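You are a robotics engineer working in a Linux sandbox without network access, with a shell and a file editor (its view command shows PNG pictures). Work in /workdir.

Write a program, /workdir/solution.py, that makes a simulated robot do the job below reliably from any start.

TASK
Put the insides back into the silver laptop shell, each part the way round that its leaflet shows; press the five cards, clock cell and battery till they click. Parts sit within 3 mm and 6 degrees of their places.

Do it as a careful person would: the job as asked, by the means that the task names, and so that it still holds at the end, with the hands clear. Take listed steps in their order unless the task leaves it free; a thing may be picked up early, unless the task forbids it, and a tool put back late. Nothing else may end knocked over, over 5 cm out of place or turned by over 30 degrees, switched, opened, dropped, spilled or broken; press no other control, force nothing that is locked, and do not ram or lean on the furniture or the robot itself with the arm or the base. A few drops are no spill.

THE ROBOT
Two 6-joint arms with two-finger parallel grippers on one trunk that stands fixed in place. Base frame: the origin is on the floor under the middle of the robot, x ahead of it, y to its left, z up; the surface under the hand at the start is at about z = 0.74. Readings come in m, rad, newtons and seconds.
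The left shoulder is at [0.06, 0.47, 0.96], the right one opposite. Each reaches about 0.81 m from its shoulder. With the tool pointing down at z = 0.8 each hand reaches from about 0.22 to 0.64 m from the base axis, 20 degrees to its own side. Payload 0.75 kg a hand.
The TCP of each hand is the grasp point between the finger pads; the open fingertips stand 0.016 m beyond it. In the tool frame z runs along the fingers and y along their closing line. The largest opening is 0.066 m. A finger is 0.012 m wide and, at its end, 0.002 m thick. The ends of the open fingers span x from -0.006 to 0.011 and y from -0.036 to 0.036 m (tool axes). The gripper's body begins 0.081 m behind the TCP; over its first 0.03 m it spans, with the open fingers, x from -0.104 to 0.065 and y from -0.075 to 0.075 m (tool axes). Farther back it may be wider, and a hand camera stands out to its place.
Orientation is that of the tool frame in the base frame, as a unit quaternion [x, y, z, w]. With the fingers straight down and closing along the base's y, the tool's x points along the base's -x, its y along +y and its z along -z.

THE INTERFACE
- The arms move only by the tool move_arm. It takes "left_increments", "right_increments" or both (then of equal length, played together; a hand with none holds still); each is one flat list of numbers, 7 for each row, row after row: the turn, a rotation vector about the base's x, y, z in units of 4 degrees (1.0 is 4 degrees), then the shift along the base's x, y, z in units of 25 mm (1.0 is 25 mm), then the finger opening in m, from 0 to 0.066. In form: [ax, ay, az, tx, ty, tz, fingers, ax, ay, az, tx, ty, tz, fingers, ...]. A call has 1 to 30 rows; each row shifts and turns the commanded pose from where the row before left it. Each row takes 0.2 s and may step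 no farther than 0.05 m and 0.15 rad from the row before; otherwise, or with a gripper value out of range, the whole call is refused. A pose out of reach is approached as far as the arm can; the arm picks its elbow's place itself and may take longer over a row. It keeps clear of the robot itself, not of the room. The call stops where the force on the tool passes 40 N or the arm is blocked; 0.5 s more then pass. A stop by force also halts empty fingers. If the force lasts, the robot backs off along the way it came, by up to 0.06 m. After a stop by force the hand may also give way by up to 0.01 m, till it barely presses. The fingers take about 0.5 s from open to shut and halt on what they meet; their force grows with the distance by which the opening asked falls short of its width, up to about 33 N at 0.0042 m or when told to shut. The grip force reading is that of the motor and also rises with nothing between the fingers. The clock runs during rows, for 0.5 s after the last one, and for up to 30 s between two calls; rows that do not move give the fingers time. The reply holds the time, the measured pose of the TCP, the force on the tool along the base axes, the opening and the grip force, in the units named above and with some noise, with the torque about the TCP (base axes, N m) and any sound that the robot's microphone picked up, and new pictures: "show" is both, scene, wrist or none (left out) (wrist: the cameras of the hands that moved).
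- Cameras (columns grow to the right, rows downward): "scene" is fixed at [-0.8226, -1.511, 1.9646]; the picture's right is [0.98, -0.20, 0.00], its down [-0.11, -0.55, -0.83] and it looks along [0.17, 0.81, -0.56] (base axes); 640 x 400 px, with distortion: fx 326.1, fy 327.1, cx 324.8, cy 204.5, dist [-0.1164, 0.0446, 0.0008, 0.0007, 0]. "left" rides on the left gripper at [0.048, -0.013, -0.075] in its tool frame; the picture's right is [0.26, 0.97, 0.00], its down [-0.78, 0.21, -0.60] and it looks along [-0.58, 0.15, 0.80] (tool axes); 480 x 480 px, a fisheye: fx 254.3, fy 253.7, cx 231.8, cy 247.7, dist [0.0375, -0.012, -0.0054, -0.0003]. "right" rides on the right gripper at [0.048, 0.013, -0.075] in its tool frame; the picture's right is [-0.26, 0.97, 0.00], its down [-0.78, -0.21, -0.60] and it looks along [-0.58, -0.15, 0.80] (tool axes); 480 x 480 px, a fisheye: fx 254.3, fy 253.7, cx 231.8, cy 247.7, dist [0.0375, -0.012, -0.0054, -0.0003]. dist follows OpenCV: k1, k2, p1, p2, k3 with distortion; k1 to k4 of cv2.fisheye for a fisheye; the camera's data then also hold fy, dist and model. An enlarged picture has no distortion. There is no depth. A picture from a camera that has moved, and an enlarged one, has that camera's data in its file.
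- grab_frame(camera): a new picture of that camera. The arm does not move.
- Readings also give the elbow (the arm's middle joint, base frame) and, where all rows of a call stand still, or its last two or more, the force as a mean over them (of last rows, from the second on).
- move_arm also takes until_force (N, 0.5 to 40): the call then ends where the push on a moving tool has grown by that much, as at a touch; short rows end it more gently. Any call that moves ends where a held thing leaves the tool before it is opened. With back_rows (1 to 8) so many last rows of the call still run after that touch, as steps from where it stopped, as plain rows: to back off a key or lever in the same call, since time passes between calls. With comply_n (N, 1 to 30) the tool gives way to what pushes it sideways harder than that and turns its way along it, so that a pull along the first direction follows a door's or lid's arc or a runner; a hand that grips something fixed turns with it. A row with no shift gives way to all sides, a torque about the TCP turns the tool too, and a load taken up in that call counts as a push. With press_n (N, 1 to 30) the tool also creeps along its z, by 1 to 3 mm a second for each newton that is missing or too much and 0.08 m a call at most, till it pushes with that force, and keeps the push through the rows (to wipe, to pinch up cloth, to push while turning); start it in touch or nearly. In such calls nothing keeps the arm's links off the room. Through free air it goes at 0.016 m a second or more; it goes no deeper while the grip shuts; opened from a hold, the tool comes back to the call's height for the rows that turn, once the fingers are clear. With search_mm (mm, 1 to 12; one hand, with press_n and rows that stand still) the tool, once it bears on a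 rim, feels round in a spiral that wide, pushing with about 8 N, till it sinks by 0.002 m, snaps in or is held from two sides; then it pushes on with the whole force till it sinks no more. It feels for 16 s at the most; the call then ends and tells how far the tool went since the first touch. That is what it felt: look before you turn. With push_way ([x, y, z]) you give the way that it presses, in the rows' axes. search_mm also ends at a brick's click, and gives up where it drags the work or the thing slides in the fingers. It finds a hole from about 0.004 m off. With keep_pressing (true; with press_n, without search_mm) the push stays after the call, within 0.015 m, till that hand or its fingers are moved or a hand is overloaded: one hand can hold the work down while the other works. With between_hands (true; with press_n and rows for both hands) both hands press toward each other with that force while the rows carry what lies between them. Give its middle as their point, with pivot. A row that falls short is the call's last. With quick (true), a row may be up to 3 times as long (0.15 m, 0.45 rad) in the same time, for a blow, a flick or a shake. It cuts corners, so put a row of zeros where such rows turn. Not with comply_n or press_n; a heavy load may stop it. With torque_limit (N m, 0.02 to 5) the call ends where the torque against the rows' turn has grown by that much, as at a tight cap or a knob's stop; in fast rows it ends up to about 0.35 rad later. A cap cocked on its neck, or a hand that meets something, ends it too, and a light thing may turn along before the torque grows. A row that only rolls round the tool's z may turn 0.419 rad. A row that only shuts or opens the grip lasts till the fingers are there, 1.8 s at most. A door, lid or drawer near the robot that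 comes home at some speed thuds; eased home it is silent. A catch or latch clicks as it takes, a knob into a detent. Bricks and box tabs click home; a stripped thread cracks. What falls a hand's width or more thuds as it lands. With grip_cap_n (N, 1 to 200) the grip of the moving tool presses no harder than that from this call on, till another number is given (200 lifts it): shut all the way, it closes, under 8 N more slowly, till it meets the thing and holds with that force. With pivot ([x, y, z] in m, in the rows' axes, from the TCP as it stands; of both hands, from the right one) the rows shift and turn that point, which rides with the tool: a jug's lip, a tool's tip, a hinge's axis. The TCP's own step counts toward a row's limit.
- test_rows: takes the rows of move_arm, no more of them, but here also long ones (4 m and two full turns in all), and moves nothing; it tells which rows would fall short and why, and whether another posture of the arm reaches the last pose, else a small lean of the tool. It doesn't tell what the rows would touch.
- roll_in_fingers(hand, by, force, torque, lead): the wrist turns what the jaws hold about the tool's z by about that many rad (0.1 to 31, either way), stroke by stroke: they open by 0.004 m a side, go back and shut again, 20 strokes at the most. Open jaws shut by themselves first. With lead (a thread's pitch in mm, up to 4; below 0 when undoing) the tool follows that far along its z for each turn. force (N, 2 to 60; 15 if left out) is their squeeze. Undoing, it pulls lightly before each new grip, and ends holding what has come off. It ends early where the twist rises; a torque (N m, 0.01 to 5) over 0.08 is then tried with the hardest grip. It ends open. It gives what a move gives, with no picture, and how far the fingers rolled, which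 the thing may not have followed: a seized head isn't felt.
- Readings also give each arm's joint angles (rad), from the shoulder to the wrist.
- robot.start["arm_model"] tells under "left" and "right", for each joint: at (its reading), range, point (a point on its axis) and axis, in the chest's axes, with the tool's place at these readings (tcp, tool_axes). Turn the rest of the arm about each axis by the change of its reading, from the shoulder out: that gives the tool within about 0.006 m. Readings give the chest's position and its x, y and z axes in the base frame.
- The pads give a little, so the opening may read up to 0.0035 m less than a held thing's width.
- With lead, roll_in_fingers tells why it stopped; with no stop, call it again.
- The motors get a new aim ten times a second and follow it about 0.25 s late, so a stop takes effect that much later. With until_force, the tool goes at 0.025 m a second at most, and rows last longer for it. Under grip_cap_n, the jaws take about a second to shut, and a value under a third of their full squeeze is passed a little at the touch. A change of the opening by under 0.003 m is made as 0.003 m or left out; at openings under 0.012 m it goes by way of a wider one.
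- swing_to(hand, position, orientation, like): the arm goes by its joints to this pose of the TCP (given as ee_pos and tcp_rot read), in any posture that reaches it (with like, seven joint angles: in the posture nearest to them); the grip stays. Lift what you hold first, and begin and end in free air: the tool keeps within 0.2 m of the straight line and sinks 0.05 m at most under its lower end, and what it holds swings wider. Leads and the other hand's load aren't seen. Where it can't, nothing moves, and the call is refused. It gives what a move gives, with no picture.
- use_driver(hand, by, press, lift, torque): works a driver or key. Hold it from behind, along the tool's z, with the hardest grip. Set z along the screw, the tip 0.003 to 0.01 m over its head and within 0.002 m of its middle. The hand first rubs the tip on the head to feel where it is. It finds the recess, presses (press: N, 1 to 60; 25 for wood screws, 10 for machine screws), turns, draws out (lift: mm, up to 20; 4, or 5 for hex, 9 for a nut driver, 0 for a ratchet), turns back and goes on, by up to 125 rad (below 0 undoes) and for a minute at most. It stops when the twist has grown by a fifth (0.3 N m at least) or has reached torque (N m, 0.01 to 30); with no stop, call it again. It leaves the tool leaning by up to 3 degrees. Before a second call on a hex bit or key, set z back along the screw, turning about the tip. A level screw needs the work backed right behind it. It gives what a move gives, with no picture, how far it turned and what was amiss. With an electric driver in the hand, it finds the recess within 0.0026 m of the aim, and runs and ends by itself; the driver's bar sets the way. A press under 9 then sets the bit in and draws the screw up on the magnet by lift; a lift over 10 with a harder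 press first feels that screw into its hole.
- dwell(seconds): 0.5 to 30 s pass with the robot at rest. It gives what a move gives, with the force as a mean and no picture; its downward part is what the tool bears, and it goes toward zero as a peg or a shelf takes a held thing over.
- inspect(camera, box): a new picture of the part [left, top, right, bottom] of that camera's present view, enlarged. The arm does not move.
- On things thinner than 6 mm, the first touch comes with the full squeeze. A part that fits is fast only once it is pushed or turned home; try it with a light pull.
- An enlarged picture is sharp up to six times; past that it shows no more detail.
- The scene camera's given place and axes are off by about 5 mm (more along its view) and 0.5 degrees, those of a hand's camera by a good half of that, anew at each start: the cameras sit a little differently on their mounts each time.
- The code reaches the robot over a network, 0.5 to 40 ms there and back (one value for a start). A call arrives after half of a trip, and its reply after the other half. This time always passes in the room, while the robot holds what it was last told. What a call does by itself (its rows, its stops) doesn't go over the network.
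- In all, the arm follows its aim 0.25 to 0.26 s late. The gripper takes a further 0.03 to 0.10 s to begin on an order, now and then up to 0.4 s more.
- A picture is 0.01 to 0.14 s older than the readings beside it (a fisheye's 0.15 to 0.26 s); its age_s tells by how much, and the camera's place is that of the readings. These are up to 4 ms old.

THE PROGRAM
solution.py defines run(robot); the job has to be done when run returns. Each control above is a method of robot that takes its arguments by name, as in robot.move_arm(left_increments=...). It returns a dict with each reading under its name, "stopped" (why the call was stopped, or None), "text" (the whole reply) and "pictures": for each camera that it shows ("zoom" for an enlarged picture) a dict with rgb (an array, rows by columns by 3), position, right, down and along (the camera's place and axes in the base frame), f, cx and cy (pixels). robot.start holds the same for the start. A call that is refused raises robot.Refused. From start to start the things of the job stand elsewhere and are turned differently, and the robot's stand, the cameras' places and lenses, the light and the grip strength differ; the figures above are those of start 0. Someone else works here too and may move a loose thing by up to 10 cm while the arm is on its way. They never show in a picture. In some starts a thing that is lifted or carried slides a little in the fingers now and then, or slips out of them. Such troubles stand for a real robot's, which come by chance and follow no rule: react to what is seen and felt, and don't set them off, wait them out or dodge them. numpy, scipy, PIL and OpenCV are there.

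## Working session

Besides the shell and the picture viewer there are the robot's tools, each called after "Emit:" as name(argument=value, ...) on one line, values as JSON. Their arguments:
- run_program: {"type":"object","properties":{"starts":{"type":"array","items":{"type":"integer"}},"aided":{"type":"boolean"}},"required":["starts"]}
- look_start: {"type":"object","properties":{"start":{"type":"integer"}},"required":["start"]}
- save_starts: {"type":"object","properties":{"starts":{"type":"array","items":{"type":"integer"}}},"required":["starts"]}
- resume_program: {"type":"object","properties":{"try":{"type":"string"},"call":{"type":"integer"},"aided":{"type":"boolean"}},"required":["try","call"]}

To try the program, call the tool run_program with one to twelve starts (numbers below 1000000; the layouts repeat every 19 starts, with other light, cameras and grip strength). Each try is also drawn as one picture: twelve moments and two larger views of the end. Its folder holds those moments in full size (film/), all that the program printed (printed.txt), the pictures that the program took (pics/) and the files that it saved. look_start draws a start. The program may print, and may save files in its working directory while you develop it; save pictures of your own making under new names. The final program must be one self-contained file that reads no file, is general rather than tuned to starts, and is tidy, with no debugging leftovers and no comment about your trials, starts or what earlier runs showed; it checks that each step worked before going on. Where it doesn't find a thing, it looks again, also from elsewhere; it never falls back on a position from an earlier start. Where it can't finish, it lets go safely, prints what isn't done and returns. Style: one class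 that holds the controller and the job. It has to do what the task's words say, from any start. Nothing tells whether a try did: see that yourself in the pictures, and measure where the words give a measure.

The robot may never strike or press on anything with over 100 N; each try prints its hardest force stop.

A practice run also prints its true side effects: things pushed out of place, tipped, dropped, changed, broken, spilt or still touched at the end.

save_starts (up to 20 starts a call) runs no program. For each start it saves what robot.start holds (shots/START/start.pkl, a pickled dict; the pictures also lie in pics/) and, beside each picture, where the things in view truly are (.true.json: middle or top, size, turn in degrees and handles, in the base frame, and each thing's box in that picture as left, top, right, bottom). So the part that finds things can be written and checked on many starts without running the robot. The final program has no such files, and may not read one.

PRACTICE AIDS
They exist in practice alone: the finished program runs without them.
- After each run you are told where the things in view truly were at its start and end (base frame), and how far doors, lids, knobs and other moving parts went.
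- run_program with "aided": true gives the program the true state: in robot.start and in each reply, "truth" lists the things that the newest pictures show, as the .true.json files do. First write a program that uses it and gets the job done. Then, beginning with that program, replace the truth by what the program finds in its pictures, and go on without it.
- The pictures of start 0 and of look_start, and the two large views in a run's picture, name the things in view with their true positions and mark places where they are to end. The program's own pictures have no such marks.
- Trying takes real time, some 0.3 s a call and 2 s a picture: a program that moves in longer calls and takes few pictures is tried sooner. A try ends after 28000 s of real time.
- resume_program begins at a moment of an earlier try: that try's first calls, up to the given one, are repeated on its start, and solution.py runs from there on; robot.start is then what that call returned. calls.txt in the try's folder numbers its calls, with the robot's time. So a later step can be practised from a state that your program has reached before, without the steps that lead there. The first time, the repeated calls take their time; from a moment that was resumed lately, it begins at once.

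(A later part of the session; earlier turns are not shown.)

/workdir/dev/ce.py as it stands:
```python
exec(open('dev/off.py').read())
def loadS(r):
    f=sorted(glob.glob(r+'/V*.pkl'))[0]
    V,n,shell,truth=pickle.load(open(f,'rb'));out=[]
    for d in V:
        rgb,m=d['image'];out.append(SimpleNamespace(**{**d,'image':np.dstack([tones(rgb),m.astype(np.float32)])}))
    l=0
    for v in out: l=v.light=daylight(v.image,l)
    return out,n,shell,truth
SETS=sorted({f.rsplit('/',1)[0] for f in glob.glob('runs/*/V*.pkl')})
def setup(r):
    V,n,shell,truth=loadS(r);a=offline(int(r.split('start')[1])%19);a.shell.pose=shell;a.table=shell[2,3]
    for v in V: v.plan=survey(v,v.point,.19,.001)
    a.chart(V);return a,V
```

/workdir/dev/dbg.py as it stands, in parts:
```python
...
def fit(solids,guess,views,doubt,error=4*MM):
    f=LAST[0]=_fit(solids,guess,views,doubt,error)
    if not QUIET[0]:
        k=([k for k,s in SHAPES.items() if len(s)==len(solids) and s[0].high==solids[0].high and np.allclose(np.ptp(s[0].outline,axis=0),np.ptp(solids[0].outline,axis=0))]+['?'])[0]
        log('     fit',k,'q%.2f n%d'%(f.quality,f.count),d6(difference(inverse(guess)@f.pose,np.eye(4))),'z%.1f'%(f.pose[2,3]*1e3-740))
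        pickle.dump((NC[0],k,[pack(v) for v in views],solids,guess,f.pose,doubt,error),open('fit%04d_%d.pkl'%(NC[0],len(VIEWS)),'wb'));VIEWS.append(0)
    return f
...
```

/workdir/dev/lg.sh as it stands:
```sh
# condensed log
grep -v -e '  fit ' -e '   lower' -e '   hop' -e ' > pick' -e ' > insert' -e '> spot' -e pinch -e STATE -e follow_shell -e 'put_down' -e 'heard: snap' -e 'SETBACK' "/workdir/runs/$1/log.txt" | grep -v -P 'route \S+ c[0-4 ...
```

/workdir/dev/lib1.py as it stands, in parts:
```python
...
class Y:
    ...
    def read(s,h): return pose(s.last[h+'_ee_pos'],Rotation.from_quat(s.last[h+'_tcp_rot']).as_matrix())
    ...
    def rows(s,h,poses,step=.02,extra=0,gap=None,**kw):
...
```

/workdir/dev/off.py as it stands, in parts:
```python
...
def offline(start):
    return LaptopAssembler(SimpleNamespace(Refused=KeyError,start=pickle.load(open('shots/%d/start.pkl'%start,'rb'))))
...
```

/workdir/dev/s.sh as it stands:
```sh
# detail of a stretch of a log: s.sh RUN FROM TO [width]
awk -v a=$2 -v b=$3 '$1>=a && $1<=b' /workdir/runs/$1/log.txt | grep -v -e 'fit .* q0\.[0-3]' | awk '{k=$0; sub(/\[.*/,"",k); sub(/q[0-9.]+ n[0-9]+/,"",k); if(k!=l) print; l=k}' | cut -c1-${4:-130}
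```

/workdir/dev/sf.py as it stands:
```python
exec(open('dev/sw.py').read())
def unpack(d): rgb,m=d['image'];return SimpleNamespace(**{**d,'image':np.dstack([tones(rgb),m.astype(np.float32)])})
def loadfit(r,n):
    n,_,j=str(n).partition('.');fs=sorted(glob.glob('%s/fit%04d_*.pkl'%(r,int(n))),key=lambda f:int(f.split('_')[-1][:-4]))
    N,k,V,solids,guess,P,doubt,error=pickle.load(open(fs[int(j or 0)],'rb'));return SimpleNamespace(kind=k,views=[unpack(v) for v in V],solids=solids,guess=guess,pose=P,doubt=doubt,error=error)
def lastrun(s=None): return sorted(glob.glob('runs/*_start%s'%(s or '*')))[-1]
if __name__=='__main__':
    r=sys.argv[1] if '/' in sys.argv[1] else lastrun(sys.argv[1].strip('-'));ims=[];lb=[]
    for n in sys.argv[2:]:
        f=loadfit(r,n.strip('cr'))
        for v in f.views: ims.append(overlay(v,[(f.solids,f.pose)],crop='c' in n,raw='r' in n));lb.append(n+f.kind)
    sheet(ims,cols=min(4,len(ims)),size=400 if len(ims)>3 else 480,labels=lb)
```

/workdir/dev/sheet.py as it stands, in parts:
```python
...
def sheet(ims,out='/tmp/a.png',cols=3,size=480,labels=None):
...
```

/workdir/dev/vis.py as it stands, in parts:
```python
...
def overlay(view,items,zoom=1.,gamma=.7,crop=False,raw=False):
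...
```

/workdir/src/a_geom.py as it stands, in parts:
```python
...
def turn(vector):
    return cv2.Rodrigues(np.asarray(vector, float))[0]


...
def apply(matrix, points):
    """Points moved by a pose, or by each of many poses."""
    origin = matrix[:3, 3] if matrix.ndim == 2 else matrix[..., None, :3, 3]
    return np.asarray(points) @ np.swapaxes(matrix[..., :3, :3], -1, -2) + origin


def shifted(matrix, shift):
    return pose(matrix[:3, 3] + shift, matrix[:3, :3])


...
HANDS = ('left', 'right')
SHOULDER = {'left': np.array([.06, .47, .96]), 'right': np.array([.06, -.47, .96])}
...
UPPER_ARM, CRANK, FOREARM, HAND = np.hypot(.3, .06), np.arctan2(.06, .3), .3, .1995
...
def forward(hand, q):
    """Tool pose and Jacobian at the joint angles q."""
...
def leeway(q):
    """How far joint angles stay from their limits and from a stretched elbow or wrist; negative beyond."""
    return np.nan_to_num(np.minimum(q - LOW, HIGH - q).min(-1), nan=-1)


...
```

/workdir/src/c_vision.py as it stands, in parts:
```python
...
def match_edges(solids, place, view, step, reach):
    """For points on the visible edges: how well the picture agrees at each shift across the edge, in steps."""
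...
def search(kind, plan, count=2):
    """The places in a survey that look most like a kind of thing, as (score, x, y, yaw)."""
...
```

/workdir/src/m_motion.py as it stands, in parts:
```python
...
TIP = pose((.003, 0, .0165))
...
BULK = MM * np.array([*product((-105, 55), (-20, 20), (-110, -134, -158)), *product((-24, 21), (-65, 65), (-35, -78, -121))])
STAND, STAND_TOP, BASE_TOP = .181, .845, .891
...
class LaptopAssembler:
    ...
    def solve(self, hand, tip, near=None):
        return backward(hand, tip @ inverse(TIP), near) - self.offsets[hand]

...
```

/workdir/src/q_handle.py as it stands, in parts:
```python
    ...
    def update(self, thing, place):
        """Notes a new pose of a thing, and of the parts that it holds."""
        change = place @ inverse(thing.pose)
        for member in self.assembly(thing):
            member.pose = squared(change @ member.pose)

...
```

```bash
cd /workdir; bash dev/lg.sh 056_start12 140 | grep -v -e 'inspect .* True' -e 'press .* True' -e 'route upright' | sed -e 's/ *| -\?[0-9.]* -\?[0-9.]* / | /' | cut -c1-105 | head -100
```

```text
0  > calibrate
45  > sweep
83   at [264.9 628.9 -0.1 | 154.0] ([0.26, 0.629, 0.745], 154.0, 0)
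124   at [289.0 -257.6 0.6 | -111.9] ([0.287, -0.258, 0.747], -112.0, 0)
159   at [323.2 458.6 -0.6 | -88.2] ([0.318, 0.458, 0.748], -88.0, 0) ([0.355, -0.264, 0.744], -4.0, 0)
194   at [541.7 -338.9 14.3 | 1.8] ([0.54, -0.337, 0.755], 2.0, 0)
194    route chip c8.4 right w35 tip[-0.   0.6 -0.1] lean6 RELAY [333.1 -4.2 4.6 | -1.7] 
202    route chip c9.0 right w35 tip[-0.6  0.4 -1.8] lean6 RELAY [333.1 -4.2 4.6 | -1.7] 
212   at [332.5 -3.6 7.3 | -1.7] ([0.329, -0.004, 0.746], -2.0, 0)
246   at [507.5 521.7 4.1 | -87.8] ([0.503, 0.52, 0.753], -88.0, 0)
256    route pipe c4.0 left w8 tip[-9.6 27.5  8. ] lean-2 RELAY [495.0 371.7 0.6 | -1.6] 
278   at [494.3 371.8 -5.4 | -1.8] ([0.492, 0.372, 0.743], -2.0, 5)
309   at [535.6 -142.7 12.2 | -88.2] ([0.533, -0.141, 0.754], -88.0, 0)
309    route memory c8.3 right w30 tip[-0.   0.9  0.7] lean12 RELAY [334.3 15.7 4.6 | -1.6] 
322    route memory c8.3 right w30 tip[-0.3 -1.3 -1.2] lean11 RELAY [334.3 15.7 4.6 | -1.6] 
337   at [334.7 16.2 4.5 | -1.5] ([0.332, 0.017, 0.745], -1.0, 0)
374   at [537.6 -208.0 11.6 | 91.9] ([0.386, 0.107, 0.754], -92.0, 0)
374    route memory c8.2 right w30 tip[-0.  -0.9  0.7] lean12 RELAY [333.9 16.3 4.6 | 178.3] 
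384    route memory c8.9 right w30 tip[ 0.4  0.6 -1.8] lean12 RELAY [333.9 16.3 4.6 | 178.3] 
393   at [334.1 15.2 4.6 | 178.4] ([0.386, 0.107, 0.754], -92.0, 0)
432   at [447.5 -273.2 12.9 | 0.0]
469   at [445.7 -210.2 12.9 | 91.9]
469    route modem c7.7 right w22 tip[0.3 0.  0.2] lean-6 RELAY [271.4 38.4 4.6 | 57.8] 
477    route modem c7.4 right w22 tip[ 1.  -0.2  0.5] lean-6 RELAY [271.4 38.4 4.6 | 57.8] 
493   at [272.3 37.4 6.2 | 58.2]
536   at [444.0 -145.1 12.3 | -88.1]
536    route radio c7.7 right w27 tip[-0.8  0.   0.7] lean-12 RELAY [272.8 37.1 4.6 | -121.7] 
545    route radio c7.3 right w27 tip[-1.5  0.2  1.5] lean-12 RELAY [272.8 37.1 4.6 | -121.7] 
564   at [273.9 35.3 5.7 | -121.9]
598   at [543.6 -270.6 12.2 | -88.2]
598    route storage c7.9 right w42 tip[-0.3  0.   0.2] lean6 RELAY [333.8 -4.6 4.6 | -91.6] 
607    route storage c7.6 right w42 tip[ 1.1 -0.4  0.8] lean5 RELAY [333.8 -4.6 4.6 | -91.6] 
623   at [334.6 -3.6 4.8 | -91.5]
666   at [357.0 -264.2 0.3 | -3.7] ([0.355, -0.264, 0.744], -4.0, 0)
703   at [280.3 -318.8 -1.1 | -25.8] ([0.279, -0.319, 0.744], -26.0, 0)
738  > sweep
777   at [392.1 587.2 -0.1 | -87.2] ([0.387, 0.587, 0.745], -87.0, 0)
783    shove left 58.5 to [391.9 529.2 -0.1 | -94.0]
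785   at [392.0 527.5 0.2 | -94.1] ([0.387, 0.527, 0.745], -94.0, 0)
791    shove left 174.6 to [364.5 355.0 0.2 | -91.8]
797   at [383.1 354.6 0.4 | -91.8] ([0.379, 0.354, 0.745], -92.0, 0)
797  > stand_up caddy
809   at [382.3 319.6 0.5 | -92.2] ([0.378, 0.319, 0.775], 88.0, 90)
838  > lay_down left
845   at [310.4 -149.4 -1.1 | 92.2] ([0.308, -0.149, 0.747], -88.0, 0)
850    shove right 32.6 to [310.4 -117.6 -1.1 | 88.2]
853   at [311.2 -119.0 -0.7 | 88.9] ([0.308, -0.119, 0.747], -91.0, 0)
853  > stand_up drive
865   at [313.1 -58.5 0.3 | 88.3] ([0.31, -0.058, 0.804], 89.0, 90)
902  > lay_down right
908    inspect drive False [-14.2 -0.2 -0.8 | -0.2][-14.2 -0.2 -0.8 | 0.1 0.3 -0.2]
910   at [364.6 -2.8 3.1 | 87.7] ([0.362, -0.003, 0.751], -92.0, 0)
910  > nudge drive
916    shove right 16.0 to [365.2 13.2 3.1 | 87.7]
920   at [657.2 408.3 0.6 | -24.2] ([0.653, 0.409, 0.746], 156.0, 0) ([0.548, -0.061, 0.746], -109.0, 0)
966   at [551.1 -63.3 -0.2 | 71.2] ([0.464, 0.25, 0.75], 88.0, 0) ([0.548, -0.061, 0.746], -109.0, 0)
1009   at [606.5 161.0 1.4 | -96.5] ([0.603, 0.161, 0.749], -96.0, 0)
1009    route battery c6.3 left w49 tip[ 0.5  0.1 11.5] lean24 RELAY [546.5 281.0 1.4 | -81.5] TOW
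1022   at [546.0 272.5 0.9 | -70.4] ([0.542, 0.272, 0.749], -70.0, 0)
1068    inspect battery False [-0.2 1.5 3.5 | -0.0][-0.2 1.5 3.5 | 4.7 -0.7 -0.0]
1070   at [464.4 129.1 14.4 | -92.1] ([0.459, 0.128, 0.754], -92.0, 0)
1079 LETGO RuntimeError: the fingers missed it
1085    inspect battery False [-0.5 1.7 3.1 | -0.1][-0.5 1.7 3.1 | 6.3 -0.5 -0.1]
1087   at [473.6 127.3 12.7 | -91.4] ([0.467, 0.126, 0.754], -91.0, 0)
1099 LETGO RuntimeError: the fingers missed it
1107   at [482.6 124.1 11.8 | -91.9] ([0.478, 0.123, 0.754], -92.0, 0)
1157   at [480.9 123.4 11.3 | -92.4] ([0.477, 0.122, 0.754], -92.0, 0)
1228   at [480.2 123.5 7.5 | -92.4] ([0.476, 0.123, 0.754], -92.0, 0)
1338    inspect battery False [0.3 -1.1 9.7 | -1.4][0.3 -1.1 9.7 | 3.4 -4.4 -1.4]
1340   at [476.7 124.6 16.8 | -94.3] ([0.472, 0.124, 0.758], -94.0, 4)
1350 LETGO RuntimeError: the fingers missed it
1356    inspect battery False [1.9 1.6 4.3 | -0.0][1.9 1.6 4.3 | 5.1 -1.5 -0.0]
1358   at [484.5 120.8 12.6 | -91.8] ([0.479, 0.12, 0.758], -92.0, 2)
1414   at [595.4 368.2 -0.0 | -22.5] ([0.592, 0.369, 0.766], 158.0, 0) ([0.66, 0.518, 0.766], 15.0, 0)
1527   at [664.7 517.4 -0.0 | 14.5] ([0.487, 0.283, 0.776], -92.0, 0) ([0.66, 0.518, 0.766], 15.0, 0)
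1537 LETGO RuntimeError: it is not in the fingers as it should be
1561   at [664.4 518.0 0.2 | 15.1] ([0.487, 0.283, 0.776], -92.0, 0) ([0.66, 0.519, 0.766], 15.0, 0)
1572 LETGO RuntimeError: it is not in the fingers as it should be
1587   at [666.1 518.4 0.1 | 15.0] ([0.487, 0.283, 0.776], -92.0, 0) ([0.662, 0.519, 0.766], 15.0, 0)
1597 LETGO RuntimeError: it is not in the fingers as it should be
1620   at [667.7 518.2 -0.2 | 14.7] ([0.487, 0.283, 0.776], -92.0, 0) ([0.663, 0.519, 0.766], 15.0, 0)
1633 LETGO RuntimeError: it is not in the fingers as it should be
1648  > review
1685  > sweep
1723   at [667.4 519.0 -0.0 | 15.6] ([0.487, 0.283, 0.776], -92.0, 0) ([0.663, 0.519, 0.766], 16.0, 0)
1734 LETGO RuntimeError: it is not in the fingers as it should be
1750   at [667.7 519.2 0.2 | 16.3] ([0.487, 0.283, 0.776], -92.0, 0) ([0.663, 0.52, 0.766], 16.0, 0)
1760 LETGO RuntimeError: it is not in the fingers as it should be
1785   at [669.0 518.6 -0.0 | 16.2] ([0.487, 0.283, 0.776], -92.0, 0) ([0.665, 0.519, 0.766], 16.0, 0)
1795 LETGO RuntimeError: it is not in the fingers as it should be
```

```bash
cd /workdir; bash dev/s.sh 056_start12 1022 1110 125 | grep -v -e STATE -e 'follow_shell' -e 'fit ?'; echo; bash dev/s.sh 056_start11 1381 1428 125| grep -v -e STATE -e 'follow_shell' -e 'fit ?'
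```

```text
1022   at [546.0 272.5 0.9 | -0.5 -1.0 -70.4] ([0.542, 0.272, 0.749], -70.0, 0)
1022    route battery c0.7 left w44 tip[ 0.1 -0.  10. ] lean6 
1022  > pick battery
1024      fit battery q0.97 n243 [-0.2 0.4 0.2 | -0.2 0.2 0.1] z1.1
1028    lower h -0.2 miss [-0.2 -0.4  0.2 -2.6] bear 2.6/5.3
1029    pinch gap 43.5 F 32.9
1031      fit battery q0.97 n248 [0.2 0.3 -0.0 | -0.3 0.0 0.1] z12.7
1031    route battery c0.4 left w44 tip[-0.4 -0.4 10.7] lean6 
1031  > insert left
1033      fit battery q0.95 n240 [0.3 0.3 1.0 | 0.2 -0.7 0.6] z32.6
1047    lower h 8.7 miss [-0.9 -0.  -8.7 -3. ] bear 2.8/2.5
1048    hop miss [-0.6 -0.8 -8.4 -2.9]
1051    lower h 8.2 miss [-0.7 -0.6 -8.2  0. ] bear 2.7/2.5
1052    hop miss [-0.6 -1.1 -9.2  4.3]
1061    lower h 5.7 miss [-0.1  0.3 -5.7  0.4] bear 4.3/2.5
1066      fit battery q0.97 n222 [-0.3 0.9 2.9 | 1.2 -1.2 0.4] z-737.1
1068      fit battery q0.97 n575 [-0.5 1.4 2.4 | 4.3 0.2 0.0] z-737.6
1068    inspect battery False [-0.2 1.5 3.5 | 4.7 -0.7 -0.0][-0.2 1.5 3.5 | 4.7 -0.7 -0.0]
1070   at [464.4 129.1 14.4 | 3.0 -5.1 -92.1] ([0.459, 0.128, 0.754], -92.0, 0)
1070    route battery c0.7 left w44 tip[ 0.1 -0.  10. ] lean6 
1070  > pick battery
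1072      fit battery q0.90 n157 [0.3 -0.5 -0.7 | 0.0 0.6 -0.2] z13.7
1075    lower h -0.8 miss [ 1.6 -1.2  0.8  0.7] bear 2.8/5.9
1076    pinch gap 0.0 F 24.9
1079   SETBACK in pick the fingers missed it
1079 LETGO RuntimeError: the fingers missed it
1083      fit battery q0.97 n222 [-0.5 0.8 2.7 | 1.7 -1.5 0.2] z-737.3
1085      fit battery q0.97 n565 [-0.8 1.7 1.9 | 5.5 0.2 0.0] z-738.1
1085    inspect battery False [-0.5 1.7 3.1 | 6.3 -0.5 -0.1][-0.5 1.7 3.1 | 6.3 -0.5 -0.1]
1087   at [473.6 127.3 12.7 | 5.5 -6.2 -91.4] ([0.467, 0.126, 0.754], -91.0, 0)
1087    route battery c0.7 left w44 tip[ 0.1 -0.  10. ] lean6 
1087  > pick battery
1089      fit battery q0.79 n138 [0.9 -0.4 -0.3 | 0.1 0.2 -0.2] z12.3
1094    lower h -1.1 miss [ 1.3 -0.2  1.1  0.7] bear 2.7/5.6
1095    hop miss [ 0.4 -1.  -0.4 -0.9]
1095    lower h 0.4 miss [ 0.4 -1.  -0.4 -0.9] bear 1.4/5.6
1096    pinch gap 0.0 F 23.9
1099   SETBACK in pick the fingers missed it
1099 LETGO RuntimeError: the fingers missed it
1103      fit battery q0.98 n221 [-0.5 0.8 2.9 | 2.0 -1.4 0.3] z-737.1
1105      fit battery q0.97 n571 [-0.8 1.9 1.8 | 6.1 0.6 0.2] z-738.2
1105    inspect battery True [-0.7 3.0 3.4 | 11.9 0.2 0.1][-0.8 1.9 0.0 | 0.0 -0.0 0.2]
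1107   at [482.6 124.1 11.8 | 0.4 -0.7 -91.9] ([0.478, 0.123, 0.754], -92.0, 0)
1107    route battery c0.8 left w44 tip[ 0.1 -0.  10. ] lean6 
1107  > pick battery
1109      fit battery q0.89 n158 [1.9 -0.0 0.7 | 0.0 0.1 -0.0] z12.5

1381   at [576.0 137.5 0.7 | -1.0 -0.7 -90.2] ([0.572, 0.129, 0.749], -91.0, 0)
1381    route battery c1.2 left w44 tip[ 0.5 -0.  11.5] lean24 
1381  > pick battery
1383      fit battery q0.97 n248 [-0.5 0.4 -0.2 | -0.1 0.3 0.1] z0.5
1386    lower h 0.4 miss [-0.7 -0.2 -0.4  0.5] bear 1.5/5.6
1387    pinch gap 43.7 F 33.2
1389      fit battery q0.98 n265 [0.5 0.3 0.3 | 0.4 -0.2 0.2] z8.3
1389    route battery c0.4 left w44 tip[-0.1 -0.2 12.4] lean24 
1389  > insert left
1391      fit battery q0.92 n248 [-0.3 0.0 -0.0 | 0.0 0.1 -0.2] z33.9
1406    lower h 7.8 miss [-0.1 -0.8 -7.8 -4.4] bear 3.4/3.0
1407    hop miss [ 0.4 -1.1 -8.1  2. ]
1420    lower h 4.7 miss [-0.3 -0.2 -4.7  0.8] bear 6.2/3.0
1425      fit battery q0.90 n207 [-1.4 0.9 2.3 | 0.3 -2.2 0.5] z-737.7
1427      fit battery q0.98 n581 [-2.0 2.3 1.2 | 4.8 0.8 0.4] z-738.8
1427    inspect battery False [-1.5 2.0 2.8 | 5.2 -1.0 -0.0][-1.5 2.0 2.8 | 5.2 -1.0 -0.0]
```

```bash
cd /workdir; ls runs/056_start12/fit106[68]* runs/056_start12/fit1072*| head -20; python3 dev/sf.py runs/056_start12 1066.1 1066.1r 1072 1072r
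```

```text
runs/056_start12/fit1066_221.pkl
runs/056_start12/fit1066_222.pkl
runs/056_start12/fit1066_223.pkl
runs/056_start12/fit1068_224.pkl
runs/056_start12/fit1068_225.pkl
runs/056_start12/fit1068_226.pkl
runs/056_start12/fit1072_227.pkl
```

View /tmp/a.png

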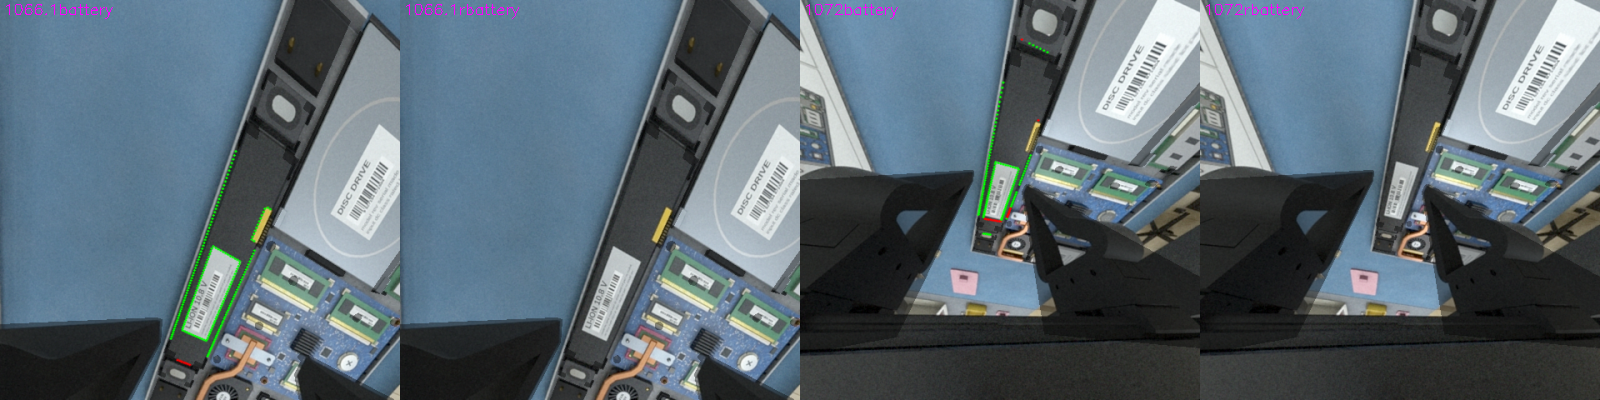

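```bash
cd /workdir; bash dev/s.sh 056_start12 1527 1538 125; grep -E '^(1537|1372) ' runs/056_start12/log.txt runs/056_start9/log.txt | cut -c1-110 | head -14; python3 - <<'EOF'
exec(open('dev/sf.py').read().split("if __name__")[0])
ims=[];lb=[]
for r,n in (('runs/056_start12','1537'),('runs/056_start9','1372')):
    f=loadfit(r,n);v=f.views[0]
    ims+=[overlay(v,[(f.solids,f.pose)],raw=True),overlay(v,[(f.solids,f.guess)])];lb+=[n,n]
sheet(ims,cols=4,size=400,labels=lb)
EOF
```

```text
1527      fit hinge q0.73 n364 [-0.1 -0.2 0.4 | -0.0 0.5 -0.0] z-0.0
1527   at [664.7 517.4 -0.0 | -0.6 0.1 14.5] ([0.487, 0.283, 0.776], -92.0, 0) ([0.66, 0.518, 0.766], 15.0, 0)
1527    route hinge c1.9 left w12 tip[12.6 -0.  27.5] lean30 
1527  > pick hinge
1530      fit hinge q0.60 n287 [0.0 0.2 -0.1 | -0.5 -0.0 0.1] z-0.2
1534    lower h -0.8 miss [ 1.5 -0.5  0.8 -1.5] bear 3.2/5.5
1535    pinch gap 11.3 F 13.4
1537 LETGO RuntimeError: it is not in the fingers as it should be
1537  > put_down left
runs/056_start12/log.txt:1372      fit ? q0.75 n341 [-0.3 0.0 -0.4 | 0.1 -0.0 -0.0] z0.2
runs/056_start12/log.txt:1537      fit hinge q0.36 n86 [-0.4 2.5 2.3 | -1.0 0.1 0.1] z20.8
runs/056_start12/log.txt:1537      fit hinge q0.24 n68 [-0.2 2.7 0.1 | 2.2 -0.6 -0.5] z18.5
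runs/056_start12/log.txt:1537      fit hinge q0.31 n63 [0.5 2.3 1.2 | -0.7 -1.3 -2.4] z19.7
runs/056_start12/log.txt:1537      fit hinge q0.36 n89 [-0.4 -1.3 2.5 | 2.0 0.0 0.4] z20.9
runs/056_start12/log.txt:1537      fit hinge q0.30 n84 [-0.4 0.8 1.7 | 0.6 0.2 0.5] z20.3
runs/056_start12/log.txt:1537 LETGO RuntimeError: it is not in the fingers as it should be
runs/056_start12/log.txt:1537  > put_down left
runs/056_start9/log.txt:1372      fit hinge q0.40 n106 [2.1 2.7 1.6 | -0.5 -1.0 -0.5] z14.5
runs/056_start9/log.txt:1372      fit hinge q0.48 n102 [-2.2 0.1 0.9 | -1.6 0.8 -0.6] z13.8
runs/056_start9/log.txt:1372      fit hinge q0.15 n38 [-1.3 -2.0 -0.1 | -1.4 0.4 0.4] z12.9
runs/056_start9/log.txt:1372      fit hinge q0.47 n116 [2.0 -1.1 1.9 | 1.4 -0.6 -0.5] z14.8
runs/056_start9/log.txt:1372      fit hinge q0.34 n96 [2.0 1.1 1.5 | -0.1 -0.7 -0.6] z14.4
runs/056_start9/log.txt:1372 LETGO RuntimeError: it is not in the fingers as it should be
```

View /tmp/a.png

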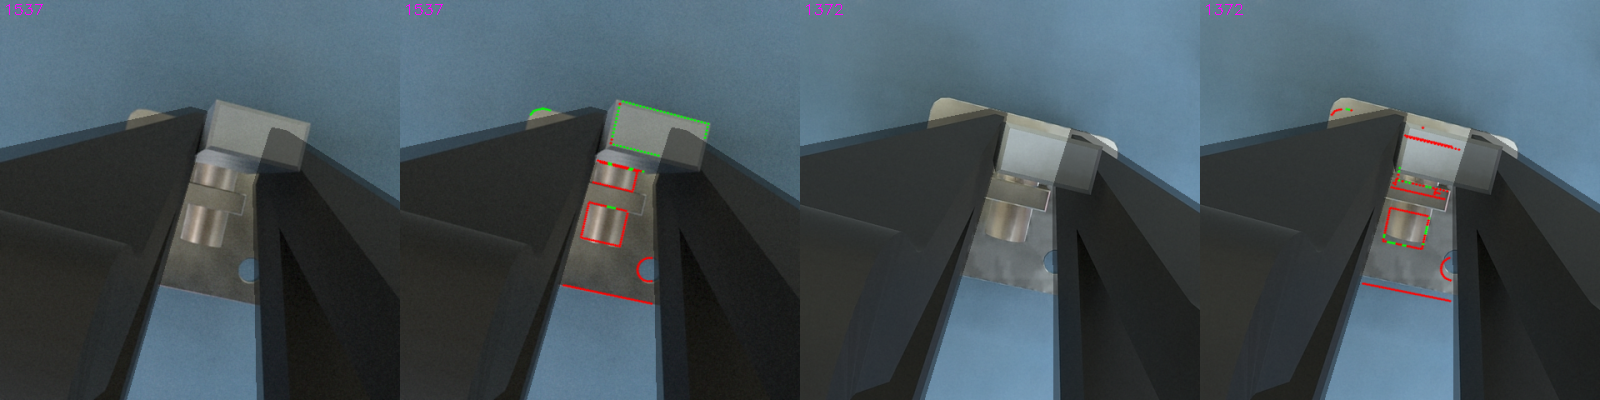

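```bash
cd /workdir; bash dev/s.sh 056_start9 1039 1064 125 | grep -v STATE; bash dev/s.sh 056_start10 995 1011 125| grep -v STATE;  python3 - <<'EOF'
exec(open('dev/sf.py').read().split("if __name__")[0])
ims=[];lb=[]
for r,n in (('runs/056_start9','1052'),('runs/056_start9','1054'),('runs/056_start10','1008'),('runs/056_start10','1010')):
    f=loadfit(r,n);v=f.views[0]
    ims+=[overlay(v,[(f.solids,f.pose)])];lb+=[n]
sheet(ims,cols=4,size=400,labels=lb)
EOF
```

```text
1039   at [408.2 -218.7 0.0 | -0.2 -0.2 91.3] ([0.403, -0.218, 0.747], -88.0, 0)
1039  > stand_up drive
1043    lower h 0.1 miss [-0.   0.2 -0.1  0.2] bear 3.2/5.8
1048  > follow_shell
1050      fit ? q0.91 n865 [-0.8 -1.7 -1.0 | -0.1 -0.1 -0.3] z-0.5
1052      fit upright drive q0.75 n51 [-1.8 0.1 -0.0 | -0.0 -0.0 -0.1] z0.5
1052   at [404.4 -154.7 0.5 | -0.0 -0.0 90.9] ([0.397, -0.229, 0.747], -92.0, 0)
1052    route upright drive c0.4 right w13 tip[ -0.    0.1 104.5] lean6 
1052  > pick upright drive
1054      fit upright drive q0.66 n82 [1.9 -0.0 -0.0 | 0.0 0.1 -0.1] z0.5
1059    lower h -0.3 miss [-0.8 -1.6  0.3  2.4] bear 2.9/5.3
1060    pinch gap 0.0 F 25.7
1063   SETBACK in pick the fingers missed it
1063 LETGO RuntimeError: the fingers missed it
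1063  > follow_shell
995   at [239.8 -208.6 -0.4 | 0.3 0.1 87.2] ([0.24, -0.207, 0.747], -92.0, 0)
995  > stand_up drive
999    lower h 0.1 miss [ 0.   1.4 -0.1  5.9] bear 3.3/5.8
1004  > follow_shell
1006      fit ? q0.88 n883 [0.3 0.5 -0.1 | 0.0 -0.1 -0.2] z0.5
1008      fit upright drive q0.71 n103 [7.3 -0.0 0.0 | 0.0 0.0 0.0] z0.6
1008   at [246.4 -136.0 0.6 | -0.0 0.0 85.0] ([0.239, -0.203, 0.747], -94.0, 0)
1008    route upright drive c0.4 right w13 tip[ -0.    0.3 105. ] lean12 
1008  > pick upright drive
1010   SETBACK in pick it has moved
1010 LETGO RuntimeError: it has moved
1010  > follow_shell
```

View /tmp/a.png

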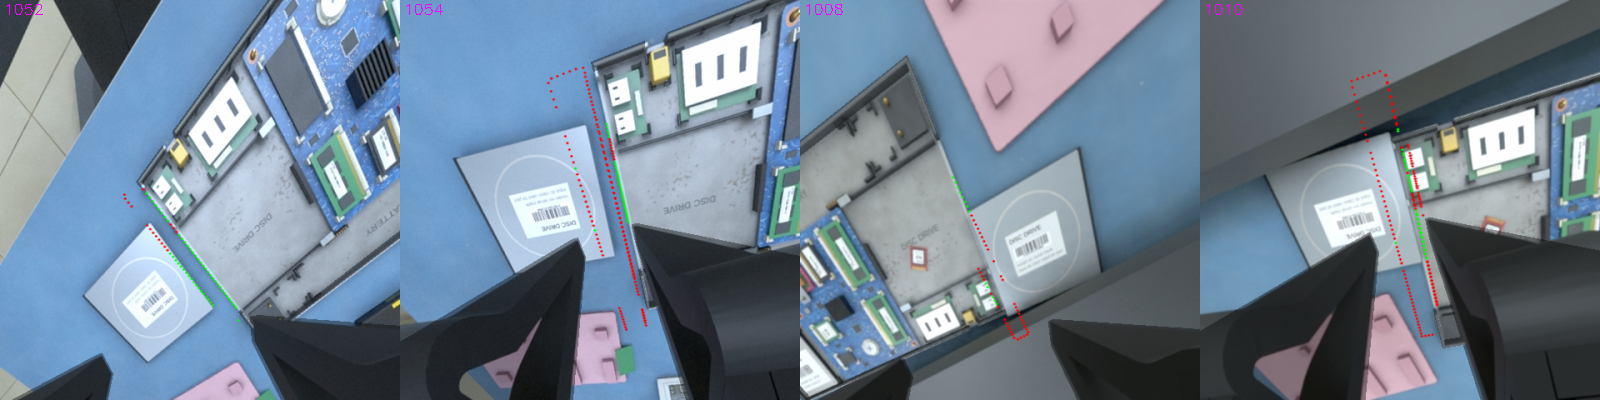

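```bash
cd /workdir; cat dev/off.py | head -30; grep -h "robot's body" runs/05[3-6]*/log.txt | cut -c1-260 | sort -u | head -20; cat > /tmp/t.py <<'EOF'
exec(open('dev/off.py').read())
for r in sorted(glob.glob('runs/05[3-6]*')):
    fs=sorted(glob.glob(r+'/state*.pkl'))
    if not fs: continue
    d,n=pickle.load(open(fs[-1],'rb'))
    a=offline(0);vars(a).update(d)
    for t in d.get('barred',[]):
        for h in HANDS:
            q=a.solve(h,t)
            if leeway(q)>-.1:
                N=forward(h,q)[0]@TIP;B=apply(N,BULK);Bt=apply(t,BULK);i=B[:,0].argmin()
                el=SHOULDER[h]+UPPER_ARM*turn([0,0,q[0]])@[np.sin(q[1]+CRANK),0,np.cos(q[1]+CRANK)]
                print(r[5:],h,'tip',t[:3,3]*1e3,'z',t[:3,2]*100,'x',t[:3,0]*100,'minx nom',B[i]*1e3,BULK[i]*1e3,'true %.0f'%(Bt[:,0].min()*1e3),'q',q*10)
EOF
python3 /tmp/t.py
```

```text
exec(open('dev/sw.py').read())
exec(''.join(open(f).read() for f in sorted(glob.glob('src/[m-z]_*.py'))))
def offline(start):
    return LaptopAssembler(SimpleNamespace(Refused=KeyError,start=pickle.load(open('shots/%d/start.pkl'%start,'rb'))))
def draw(a,im,step=.001):
    px=lambda p:np.int32(np.c_[.8-p[:,1],.85-p[:,0]]/step)
    for t in a.things():
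        for s in t.solids[:1] if t.kind in('leaflet','shell','board') else t.solids: cv2.polylines(im,[px(apply(t.pose,level(s,s.high)))],True,(255,0,255))
    cv2.polylines(im,[px(a.mat[:,0])],True,(255,255,0));return im
1325    TEXT left hand out of reach, approached as far as the arm can: row 1 (row 1: the arm would meet the robot's body; short by 0.007 m and 0.0 rad)
21    TEXT left hand out of reach, approached as far as the arm can: row 23 (row 23: the arm would meet the robot's body; short by 0.004 m and 0.0 rad)
224    TEXT left hand out of reach, approached as far as the arm can: row 1 (row 1: the arm would meet the robot's body; short by 0.004 m and 0.017 rad)
446    TEXT right hand out of reach, approached as far as the arm can: row 1 (row 1: the arm would meet the robot's body; short by 0.006 m and 0.0 rad)
543    TEXT left hand out of reach, approached as far as the arm can: row 1 (row 1: the arm would meet the robot's body; short by 0.003 m and 0.0 rad)
552    TEXT left hand out of reach, approached as far as the arm can: row 4 (row 4: the arm would meet the robot's body; short by 0.003 m and 0.0 rad)
553    TEXT left hand out of reach, approached as far as the arm can: row 1 (row 1: the arm would meet the robot's body; short by 0.003 m and 0.0 rad)
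652    TEXT right hand out of reach, approached as far as the arm can: row 1 (row 1: the arm would meet the robot's body; short by 0.005 m and 0.0 rad)
717    TEXT right hand out of reach, approached as far as the arm can: row 5 (row 5: the arm would meet the robot's body; short by 0.01 m and 0.087 rad)
720    TEXT right hand out of reach, approached as far as the arm can: row 5 (row 5: the arm would meet the robot's body; short by 0.003 m and 0.035 rad)
721    TEXT right hand out of reach, approached as far as the arm can: row 1 (row 1: the arm would meet the robot's body; short by 0.006 m and 0.07 rad)
81    TEXT left hand out of reach, approached as far as the arm can: row 20 (row 20: the arm would meet the robot's body; short by 0.008 m and 0.0 rad)
892    TEXT right hand out of reach, approached as far as the arm can: row 1 (row 1: the arm would meet the robot's body; short by 0.004 m and 0.0 rad)
935    TEXT right hand out of reach, approached as far as the arm can: row 25 (row 25: the arm would meet the robot's body; short by 0.005 m and 0.0 rad)
937    TEXT right hand out of reach, approached as far as the arm can: row 2 (row 2: the arm would meet the robot's body; short by 0.003 m and 0.0 rad)
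938    TEXT right hand out of reach, approached as far as the arm can: row 1 (row 1: the arm would meet the robot's body; short by 0.013 m and 0.017 rad)
975    TEXT right hand out of reach, approached as far as the arm can: row 1 (row 1: the arm would meet the robot's body; short by 0.003 m and 0.0 rad)
053_start4 left tip [235.8  -77.11 747.5 ] z [  8.94   0.28 -99.6 ] x [-99.22  -8.74  -8.93] minx nom [168.47 -66.01 903.34] [  55.   20. -158.] true 165 q [-12.76  10.24   8.87   0.44  11.95 -14.43]
053_start4 right tip [235.8  -77.11 747.5 ] z [  8.94   0.28 -99.6 ] x [-99.22  -8.74  -8.93] minx nom [162.83 -64.26 897.  ] [  55.   20. -158.] true 165 q [11.93  5.81 17.95 -1.58  7.29 11.87]
055_start2 right tip [ 222.45 -235.48  748.69] z [   0.42   -0.01 -100.  ] x [-99.46 -10.37  -0.42] minx nom [ 166.84 -218.74  859.3 ] [  55.   20. -110.] true 165 q [ 9.51  2.96 23.55  0.16  4.94  9.05]
056_start10 left tip [ 231.02 -117.45  760.72] z [ 21.21  -2.89 -97.68] x [-97.12  10.49 -21.4 ] minx nom [ 145.37 -125.21  902.43] [  55.  -20. -158.] true 142 q [-13.48  11.71   5.67   2.14  13.61 -12.92]
056_start10 right tip [ 231.02 -117.45  760.72] z [ 21.21  -2.89 -97.68] x [-97.12  10.49 -21.4 ] minx nom [ 138.16 -126.36  902.87] [  55.  -20. -158.] true 142 q [12.39  4.59 19.86 -3.47  6.62 16.06]
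056_start10 right tip [ 234.24 -149.86  784.96] z [  4.03  -2.31 -99.89] x [ 47.23 -88.05   3.94] minx nom [156.47 -62.46 938.39] [-105.   20. -158.] true 161 q [11.18  3.56 20.36 -0.77  7.34 -8.99]
056_start10 left tip [ 254.48 -136.6   751.46] z [  0.48 -20.8  -97.81] x [  2.9  -97.77  20.8 ] minx nom [190.84 -86.71 864.67] [ -24.   65. -121.] true 188 q [-12.32  11.53   6.38  -0.64  11.79 -28.21]
056_start10 right tip [ 254.48 -136.6   751.46] z [  0.48 -20.8  -97.81] x [  2.9  -97.77  20.8 ] minx nom [184.84 -88.23 864.05] [ -24.   65. -121.] true 188 q [11.12  5.87 17.79 -1.29  9.46 -4.12]
056_start11 left tip [250.51  39.59 748.32] z [ -0.52  19.02 -98.17] x [-5.96 97.99 19.01] minx nom [177.31  30.43 869.1 ] [  21.  -65. -121.] true 185 q [-12.08   8.18  13.23   0.89  11.78   2.84]
056_start11 right tip [250.51  39.59 748.32] z [ -0.52  19.02 -98.17] x [-5.96 97.99 19.01] minx nom [183.6   38.6  781.82] [ 21. -65. -35.] true 185 q [11.82  7.94 13.76  0.69  8.57 26.43]
056_start11 left tip [253.45  12.89 745.15] z [  0.98  -8.49 -99.63] x [-7.98 99.31 -8.54] minx nom [178.08  35.9  862.26] [  21.  -65. -121.] true 186 q [-11.83   7.31  14.98  -0.17   8.29   3.44]
056_start11 right tip [253.45  12.89 745.15] z [  0.98  -8.49 -99.63] x [-7.98 99.31 -8.54] minx nom [186.27  33.19 860.94] [  21.  -65. -121.] true 186 q [12.06  8.88 11.82 -0.82 12.06 27.34]
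056_start11 left tip [253.45  12.87 749.53] z [  1.06 -20.3  -97.91] x [  6.54 -97.69  20.32] minx nom [178.26  53.69 861.96] [ -24.   65. -121.] true 186 q [-11.57   6.57  16.48  -1.09   6.47 -26.85]
056_start11 right tip [253.45  12.87 749.53] z [  1.06 -20.3  -97.91] x [  6.54 -97.69  20.32] minx nom [186.63  51.27 860.98] [ -24.   65. -121.] true 186 q [12.27 10.01  9.53 -1.19 14.34 -3.69]
056_start11 right tip [ 245.   -299.17  766.76] z [  0.17   1.64 -99.99] x [ 71.21 -70.2   -1.03] minx nom [ 152.   -247.7   876.67] [-105.   20. -110.] true 156 q [  7.5    1.62  24.87  -0.15   5.38 -16.15]
056_start11 left tip [ 256.65 -104.76  758.72] z [  1.44 -41.64 -90.91] x [  4.45 -90.8   41.66] minx nom [179.27 -38.5  857.54] [ -24.   65. -121.] true 189 q [-12.11   8.54  12.75  -2.29   6.18 -26.41]
056_start11 right tip [ 256.65 -104.76  758.72] z [  1.44 -41.64 -90.91] x [  4.45 -90.8   41.66] minx nom [190.01 -41.01 858.2 ] [ -24.   65. -121.] true 189 q [11.73  7.87 14.13 -2.2  13.96 -3.5 ]
```

```bash
cd /workdir; grep -l test_rows dev/*.py runs/*/solution.py | head; ls dev; f=$(grep -l test_rows dev/*.py | tail -1); cat $f | head -50
```

```text
dev/t30.py
dev/t33.py
runs/047_start10/solution.py
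runs/051_start0/solution.py
F.pkl
Fb.pkl
ba.py
body.pkl
c1.py
c2.py
c3.py
cal3.pkl
cal3.py
cal4.py
ce.py
dbg.py
dortho.py
dpick.py
dshow.py
e1.py
e2.py
e3.py
e4.py
e5.py
e6.py
e7.py
e8.py
e9.py
fg.py
fg2.py
fg3.py
fg4.py
fing.py
fingers.pkl
full1.py
h1.py
h2.py
h3.py
h4.py
hinges.pkl
id1.py
id2.py
id3.py
ih.py
job.py
k1.py
k2.py
k3.py
k4.py
kerr.py
kin.py
lag.py
leaf.png
lg.sh
lib0.py
lib1.py
lib2.py
m1.py
mk.sh
mo.py
off.py
p1.py
p2.py
p3.py
p4.py
pl1.py
plot.py
r_part.py
r_shell.py
rf.py
ro.py
s.sh
s19.py
sf.py
sheet.py
shell_ba.pkl
shell_sw.pkl
shm.py
show.py
st.py
stitch.py
sub.py
sw.py
sweep.py
t1.py
t10.py
t11.py
t12.py
t13.py
t14.py
t16.py
t17.py
t18.py
t19.py
t2.py
t20.py
t21.py
t22.py
t23.py
t24.py
t25.py
t3.py
t30.py
t31.py
t32.py
t33.py
t34.py
t35.py
t4.py
t5.py
t6.py
t7.py
t8.py
t9.py
v1.py
v2.py
v3.py
v4.py
v5.py
v6.py
v7.py
v8.py
vis.py
import re,pickle
def run(robot):
    a=LaptopAssembler(robot);rng=np.random.default_rng(1);out=[]
    def test(hand,tip):
        if leeway(a.solve(hand,tip))<0: return None
        tool=tip@inverse(TIP);now=forward(hand,a.joints(hand))[0];q0=a.joints(hand);rows=[]
        mid=shifted(tool,(.16,0,.05));qm=backward(hand,mid)
        if leeway(qm)<0 or leeway(backward(hand,shifted(tool,(.16,0,0))))<0: return None
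        for T in [forward(hand,q0+(qm-q0)*s)[0] for s in (.25,.5,.75,1)]+[shifted(tool,(.16,0,0)),tool]:
            d=difference(T,now);rows+=[*d[3:]/4/DEG,*d[:3]/.025,.03];now=T
        try: t=robot.test_rows(**{hand+'_increments':[float(x) for x in rows]})['text']
        except robot.Refused: return None
        return t
    while len(out)<450:
        hand=HANDS[rng.integers(2)];h,lean=rng.uniform(0,360),rng.uniform(-40,54)
        ax=tool_axes(h*DEG,lean*DEG);tip=pose((0,rng.uniform(-.2,.55)*(1 if hand=='left' else -1),rng.choice([.745,.755,.77,.8,.85])),ax)
        tip[0,3]=.11-apply(tip,BULK)[:,0].min()
        t=test(hand,tip)
        if t: out.append((hand,tip,h,lean,t))
    pickle.dump(out,open('body.pkl','wb'))
```

```bash
cd /workdir; cat > /tmp/t.py <<'EOF'
exec(open('dev/off.py').read())
import re
D=pickle.load(open('dev/body.pkl','rb'));rows=[]
print(D[0][4][:400])
for hand,tip,h,lean,t in D:
    m=re.search(r"row 6: the arm would meet the robot's body; short by ([\d.]+) m",t)
    if not m and 'row' in t and 'short' in t: continue
    s=float(m.group(1)) if m else 0
    lim=shifted(tip,(s,0,0));B=apply(lim,BULK)
    low=B[:,2]<np.where(np.abs(B[:,1]-SHOULDER[hand][1])<.06,BASE_TOP,STAND_TOP)
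    i=np.argmin(np.where(low,B[:,0],9));j=B[:,0].argmin()
    rows.append((hand=='left',s*1e3,*(lim[:3,3]*1e3),h,lean,(B[i,0] if low.any() else 9)*1e3,*B[j]*1e3,*BULK[j]*1e3))
R=np.array(rows);hit=R[R[:,1]>0];print(len(R),len(hit));print(np.percentile(hit[:,7],[0,5,25,50,75,90,95,100]))
print(hit[np.argsort(-hit[:,7])][:22])
EOF
python3 /tmp/t.py
```

```text
Traceback (most recent call last):
  File "/tmp/t.py", line 4, in <module>
    print(D[0][4][:400])
          ~~~~~~~^^^^^^
TypeError: 'float' object is not subscriptable
```

```bash
cd /workdir; ls runs/*/body.pkl; sed -i "s|dev/body.pkl|$(ls runs/*/body.pkl | tail -1)|" /tmp/t.py; python3 /tmp/t.py
```

```text
runs/051_start0/body.pkl
left hand would fall short: row 6 (row 6: the arm would meet the robot's body; short by 0.044 m and 0.0 rad; no clear posture reaches the last pose from here)
441 297
[137.34 156.71 166.85 171.97 175.   179.63 183.43 232.29]
[[   0.     21.    280.83 -455.03  850.    168.62  -24.69  232.29  118.66 -442.79  949.7  -105.     20.   -158.  ]
 [   1.      4.    228.77  454.03  850.    349.89   26.89  206.15  106.61  455.5   966.03   55.    -20.   -158.  ]
 [   1.     72.    185.48  264.6   770.    173.35   52.76  191.19  191.19  198.49  810.29  -24.     65.    -35.  ]
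 [   1.     45.    258.62  247.33  745.     91.97  -35.45  190.57  190.57  334.77  829.65  -24.     65.   -121.  ]
 [   0.     29.    142.79 -351.63  850.    185.77   49.3   189.35  147.09 -285.86  891.02  -24.    -65.    -35.  ]
 [   0.     44.    253.88   80.94  745.    271.8   -32.13  188.93  188.93   78.08  785.81   21.    -65.    -35.  ]
 [   0.     42.    265.56 -286.4   745.    262.42  -38.81  188.66  188.66 -371.54  824.25  -24.    -65.   -121.  ]
 [   0.     44.    252.1  -385.13  755.    266.9    47.1   187.7   187.7  -372.32  796.41  -24.    -65.    -35.  ]
 [   0.     41.    255.88  141.94  755.     87.47   43.72  186.57  186.57   46.11  827.94   21.     65.   -121.  ]
 [   1.     84.    343.33  -33.12  755.    171.75  -28.    186.45  175.3   -28.96  845.2  -105.     20.   -158.  ]
 [   1.     23.    269.02  419.49  745.     58.5    25.44  186.18  176.53  392.97  845.25   21.     65.   -121.  ]
 [   0.      6.    230.41 -476.    770.    154.88    8.65  186.09  142.91 -457.07  894.54 -105.     20.   -110.  ]
 [   1.     28.    263.05  359.58  745.    112.55  -16.01  185.92  181.37  386.77  854.69  -24.     65.   -121.  ]
 [   1.     41.    248.51  498.49  755.     94.94   43.12  184.31  184.31  486.51  796.95  -24.     65.    -35.  ]
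 [   0.     37.    249.32 -103.88  745.    278.45  -19.51  183.83  183.83 -105.41  785.     21.    -65.    -35.  ]
 [   1.     39.    247.87  135.11  755.    273.88  -37.51  183.33  183.33  126.06  795.55   21.    -65.    -35.  ]
 [   0.     41.    299.04   17.38  745.    225.7   -21.51  182.19  176.05  -80.02  853.51 -105.    -20.   -158.  ]
 [   1.     38.    246.84  446.53  755.    266.93   40.34  182.17  182.17  454.37  797.21  -24.    -65.    -35.  ]
 [   1.     31.    251.42  501.13  770.     79.67    4.19  182.13  182.13  483.48  889.14   21.     65.   -121.  ]
 [   0.     36.    246.69 -439.42  770.    269.21    5.1   181.41  181.41 -459.32  806.99  -24.    -65.    -35.  ]
 [   1.      7.    238.73  416.28  800.    329.89   14.22  181.08  148.99  445.19  939.64   55.    -20.   -158.  ]
 [   0.     66.    271.83 -339.93  755.      2.55   20.7   180.71  163.76 -324.73  883.36   55.     20.   -158.  ]]
```

```bash
cd /workdir; bash dev/s.sh 056_start9 989 1000 150 | grep -v STATE; python3 - <<'EOF'
exec(open('dev/ce.py').read())
exec(open('dev/sf.py').read().split("if __name__")[0].split('\n',1)[1])
import glob
for n in (1052,1054):
  for f in sorted(glob.glob('runs/056_start9/fit%d_*'%n),key=lambda f:int(f.split('_')[-1][:-4]))[:5]:
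    N,k,V,solids,guess,P,doubt,error=pickle.load(open(f,'rb'));v=unpack(V[0])
    r=fit(solids,guess,[v],doubt,error);m=match_edges(solids,r.pose,v,.0009,6)
    print(n,k,'q%.2f'%r.quality,r.count,np.bincount(m.owner),np.unique(np.round(m.points[:,2]*1e3),return_counts=True))
EOF
ls runs/056_start9/pics | grep -i -E '^(0?99[0-9]|100[0-3])' | head; ls runs/056_start9/pics | tail -3
```

```text
989    shove right 105.0 to [334.8 -319.3 0.2 | -0.1 -0.2 6.7]
991   at [348.3 -318.5 0.3 | -0.1 -0.1 6.5] ([0.343, -0.318, 0.747], -173.0, 0)
994    lower h 0.4 miss [-0.1  0.3 -0.4 -1.5] bear 3.1/5.7
995    STOPPED stopped in row 14 (right hand): the force on the tool passed its limit at 40 N (the readings are from after the stop); the commanded po
996    shove right 189.2 to [467.7 -215.3 0.3 | 0.1 -0.1 91.2]
998   at [451.4 -213.5 0.0 | 0.0 -0.1 -88.8] ([0.378, -0.309, 0.747], -154.0, 0)
998  > stand_up drive
999   SETBACK in stand_up out of reach
999 LETGO RuntimeError: out of reach
999  > follow_shell
1052 upright drive q0.75 51 [  0 129] (array([129.]), array([129]))
1054 upright drive q0.28 34 [ 53 194] (array([  0., 126., 129.]), array([ 53,  71, 123]))
1054 upright drive q0.66 82 [ 53 125] (array([  0., 126., 129.]), array([53, 42, 83]))
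1054 upright drive q0.29 35 [ 53 194] (array([  0., 126., 129.]), array([ 53,  71, 123]))
1054 upright drive q0.28 33 [ 55 196] (array([  0., 126., 129.]), array([ 55,  71, 125]))
1054 upright drive q0.28 56 [ 51 131] (array([  0., 126., 129.]), array([51, 42, 89]))
975_zoom.png
976_zoom.json
976_zoom.png
```

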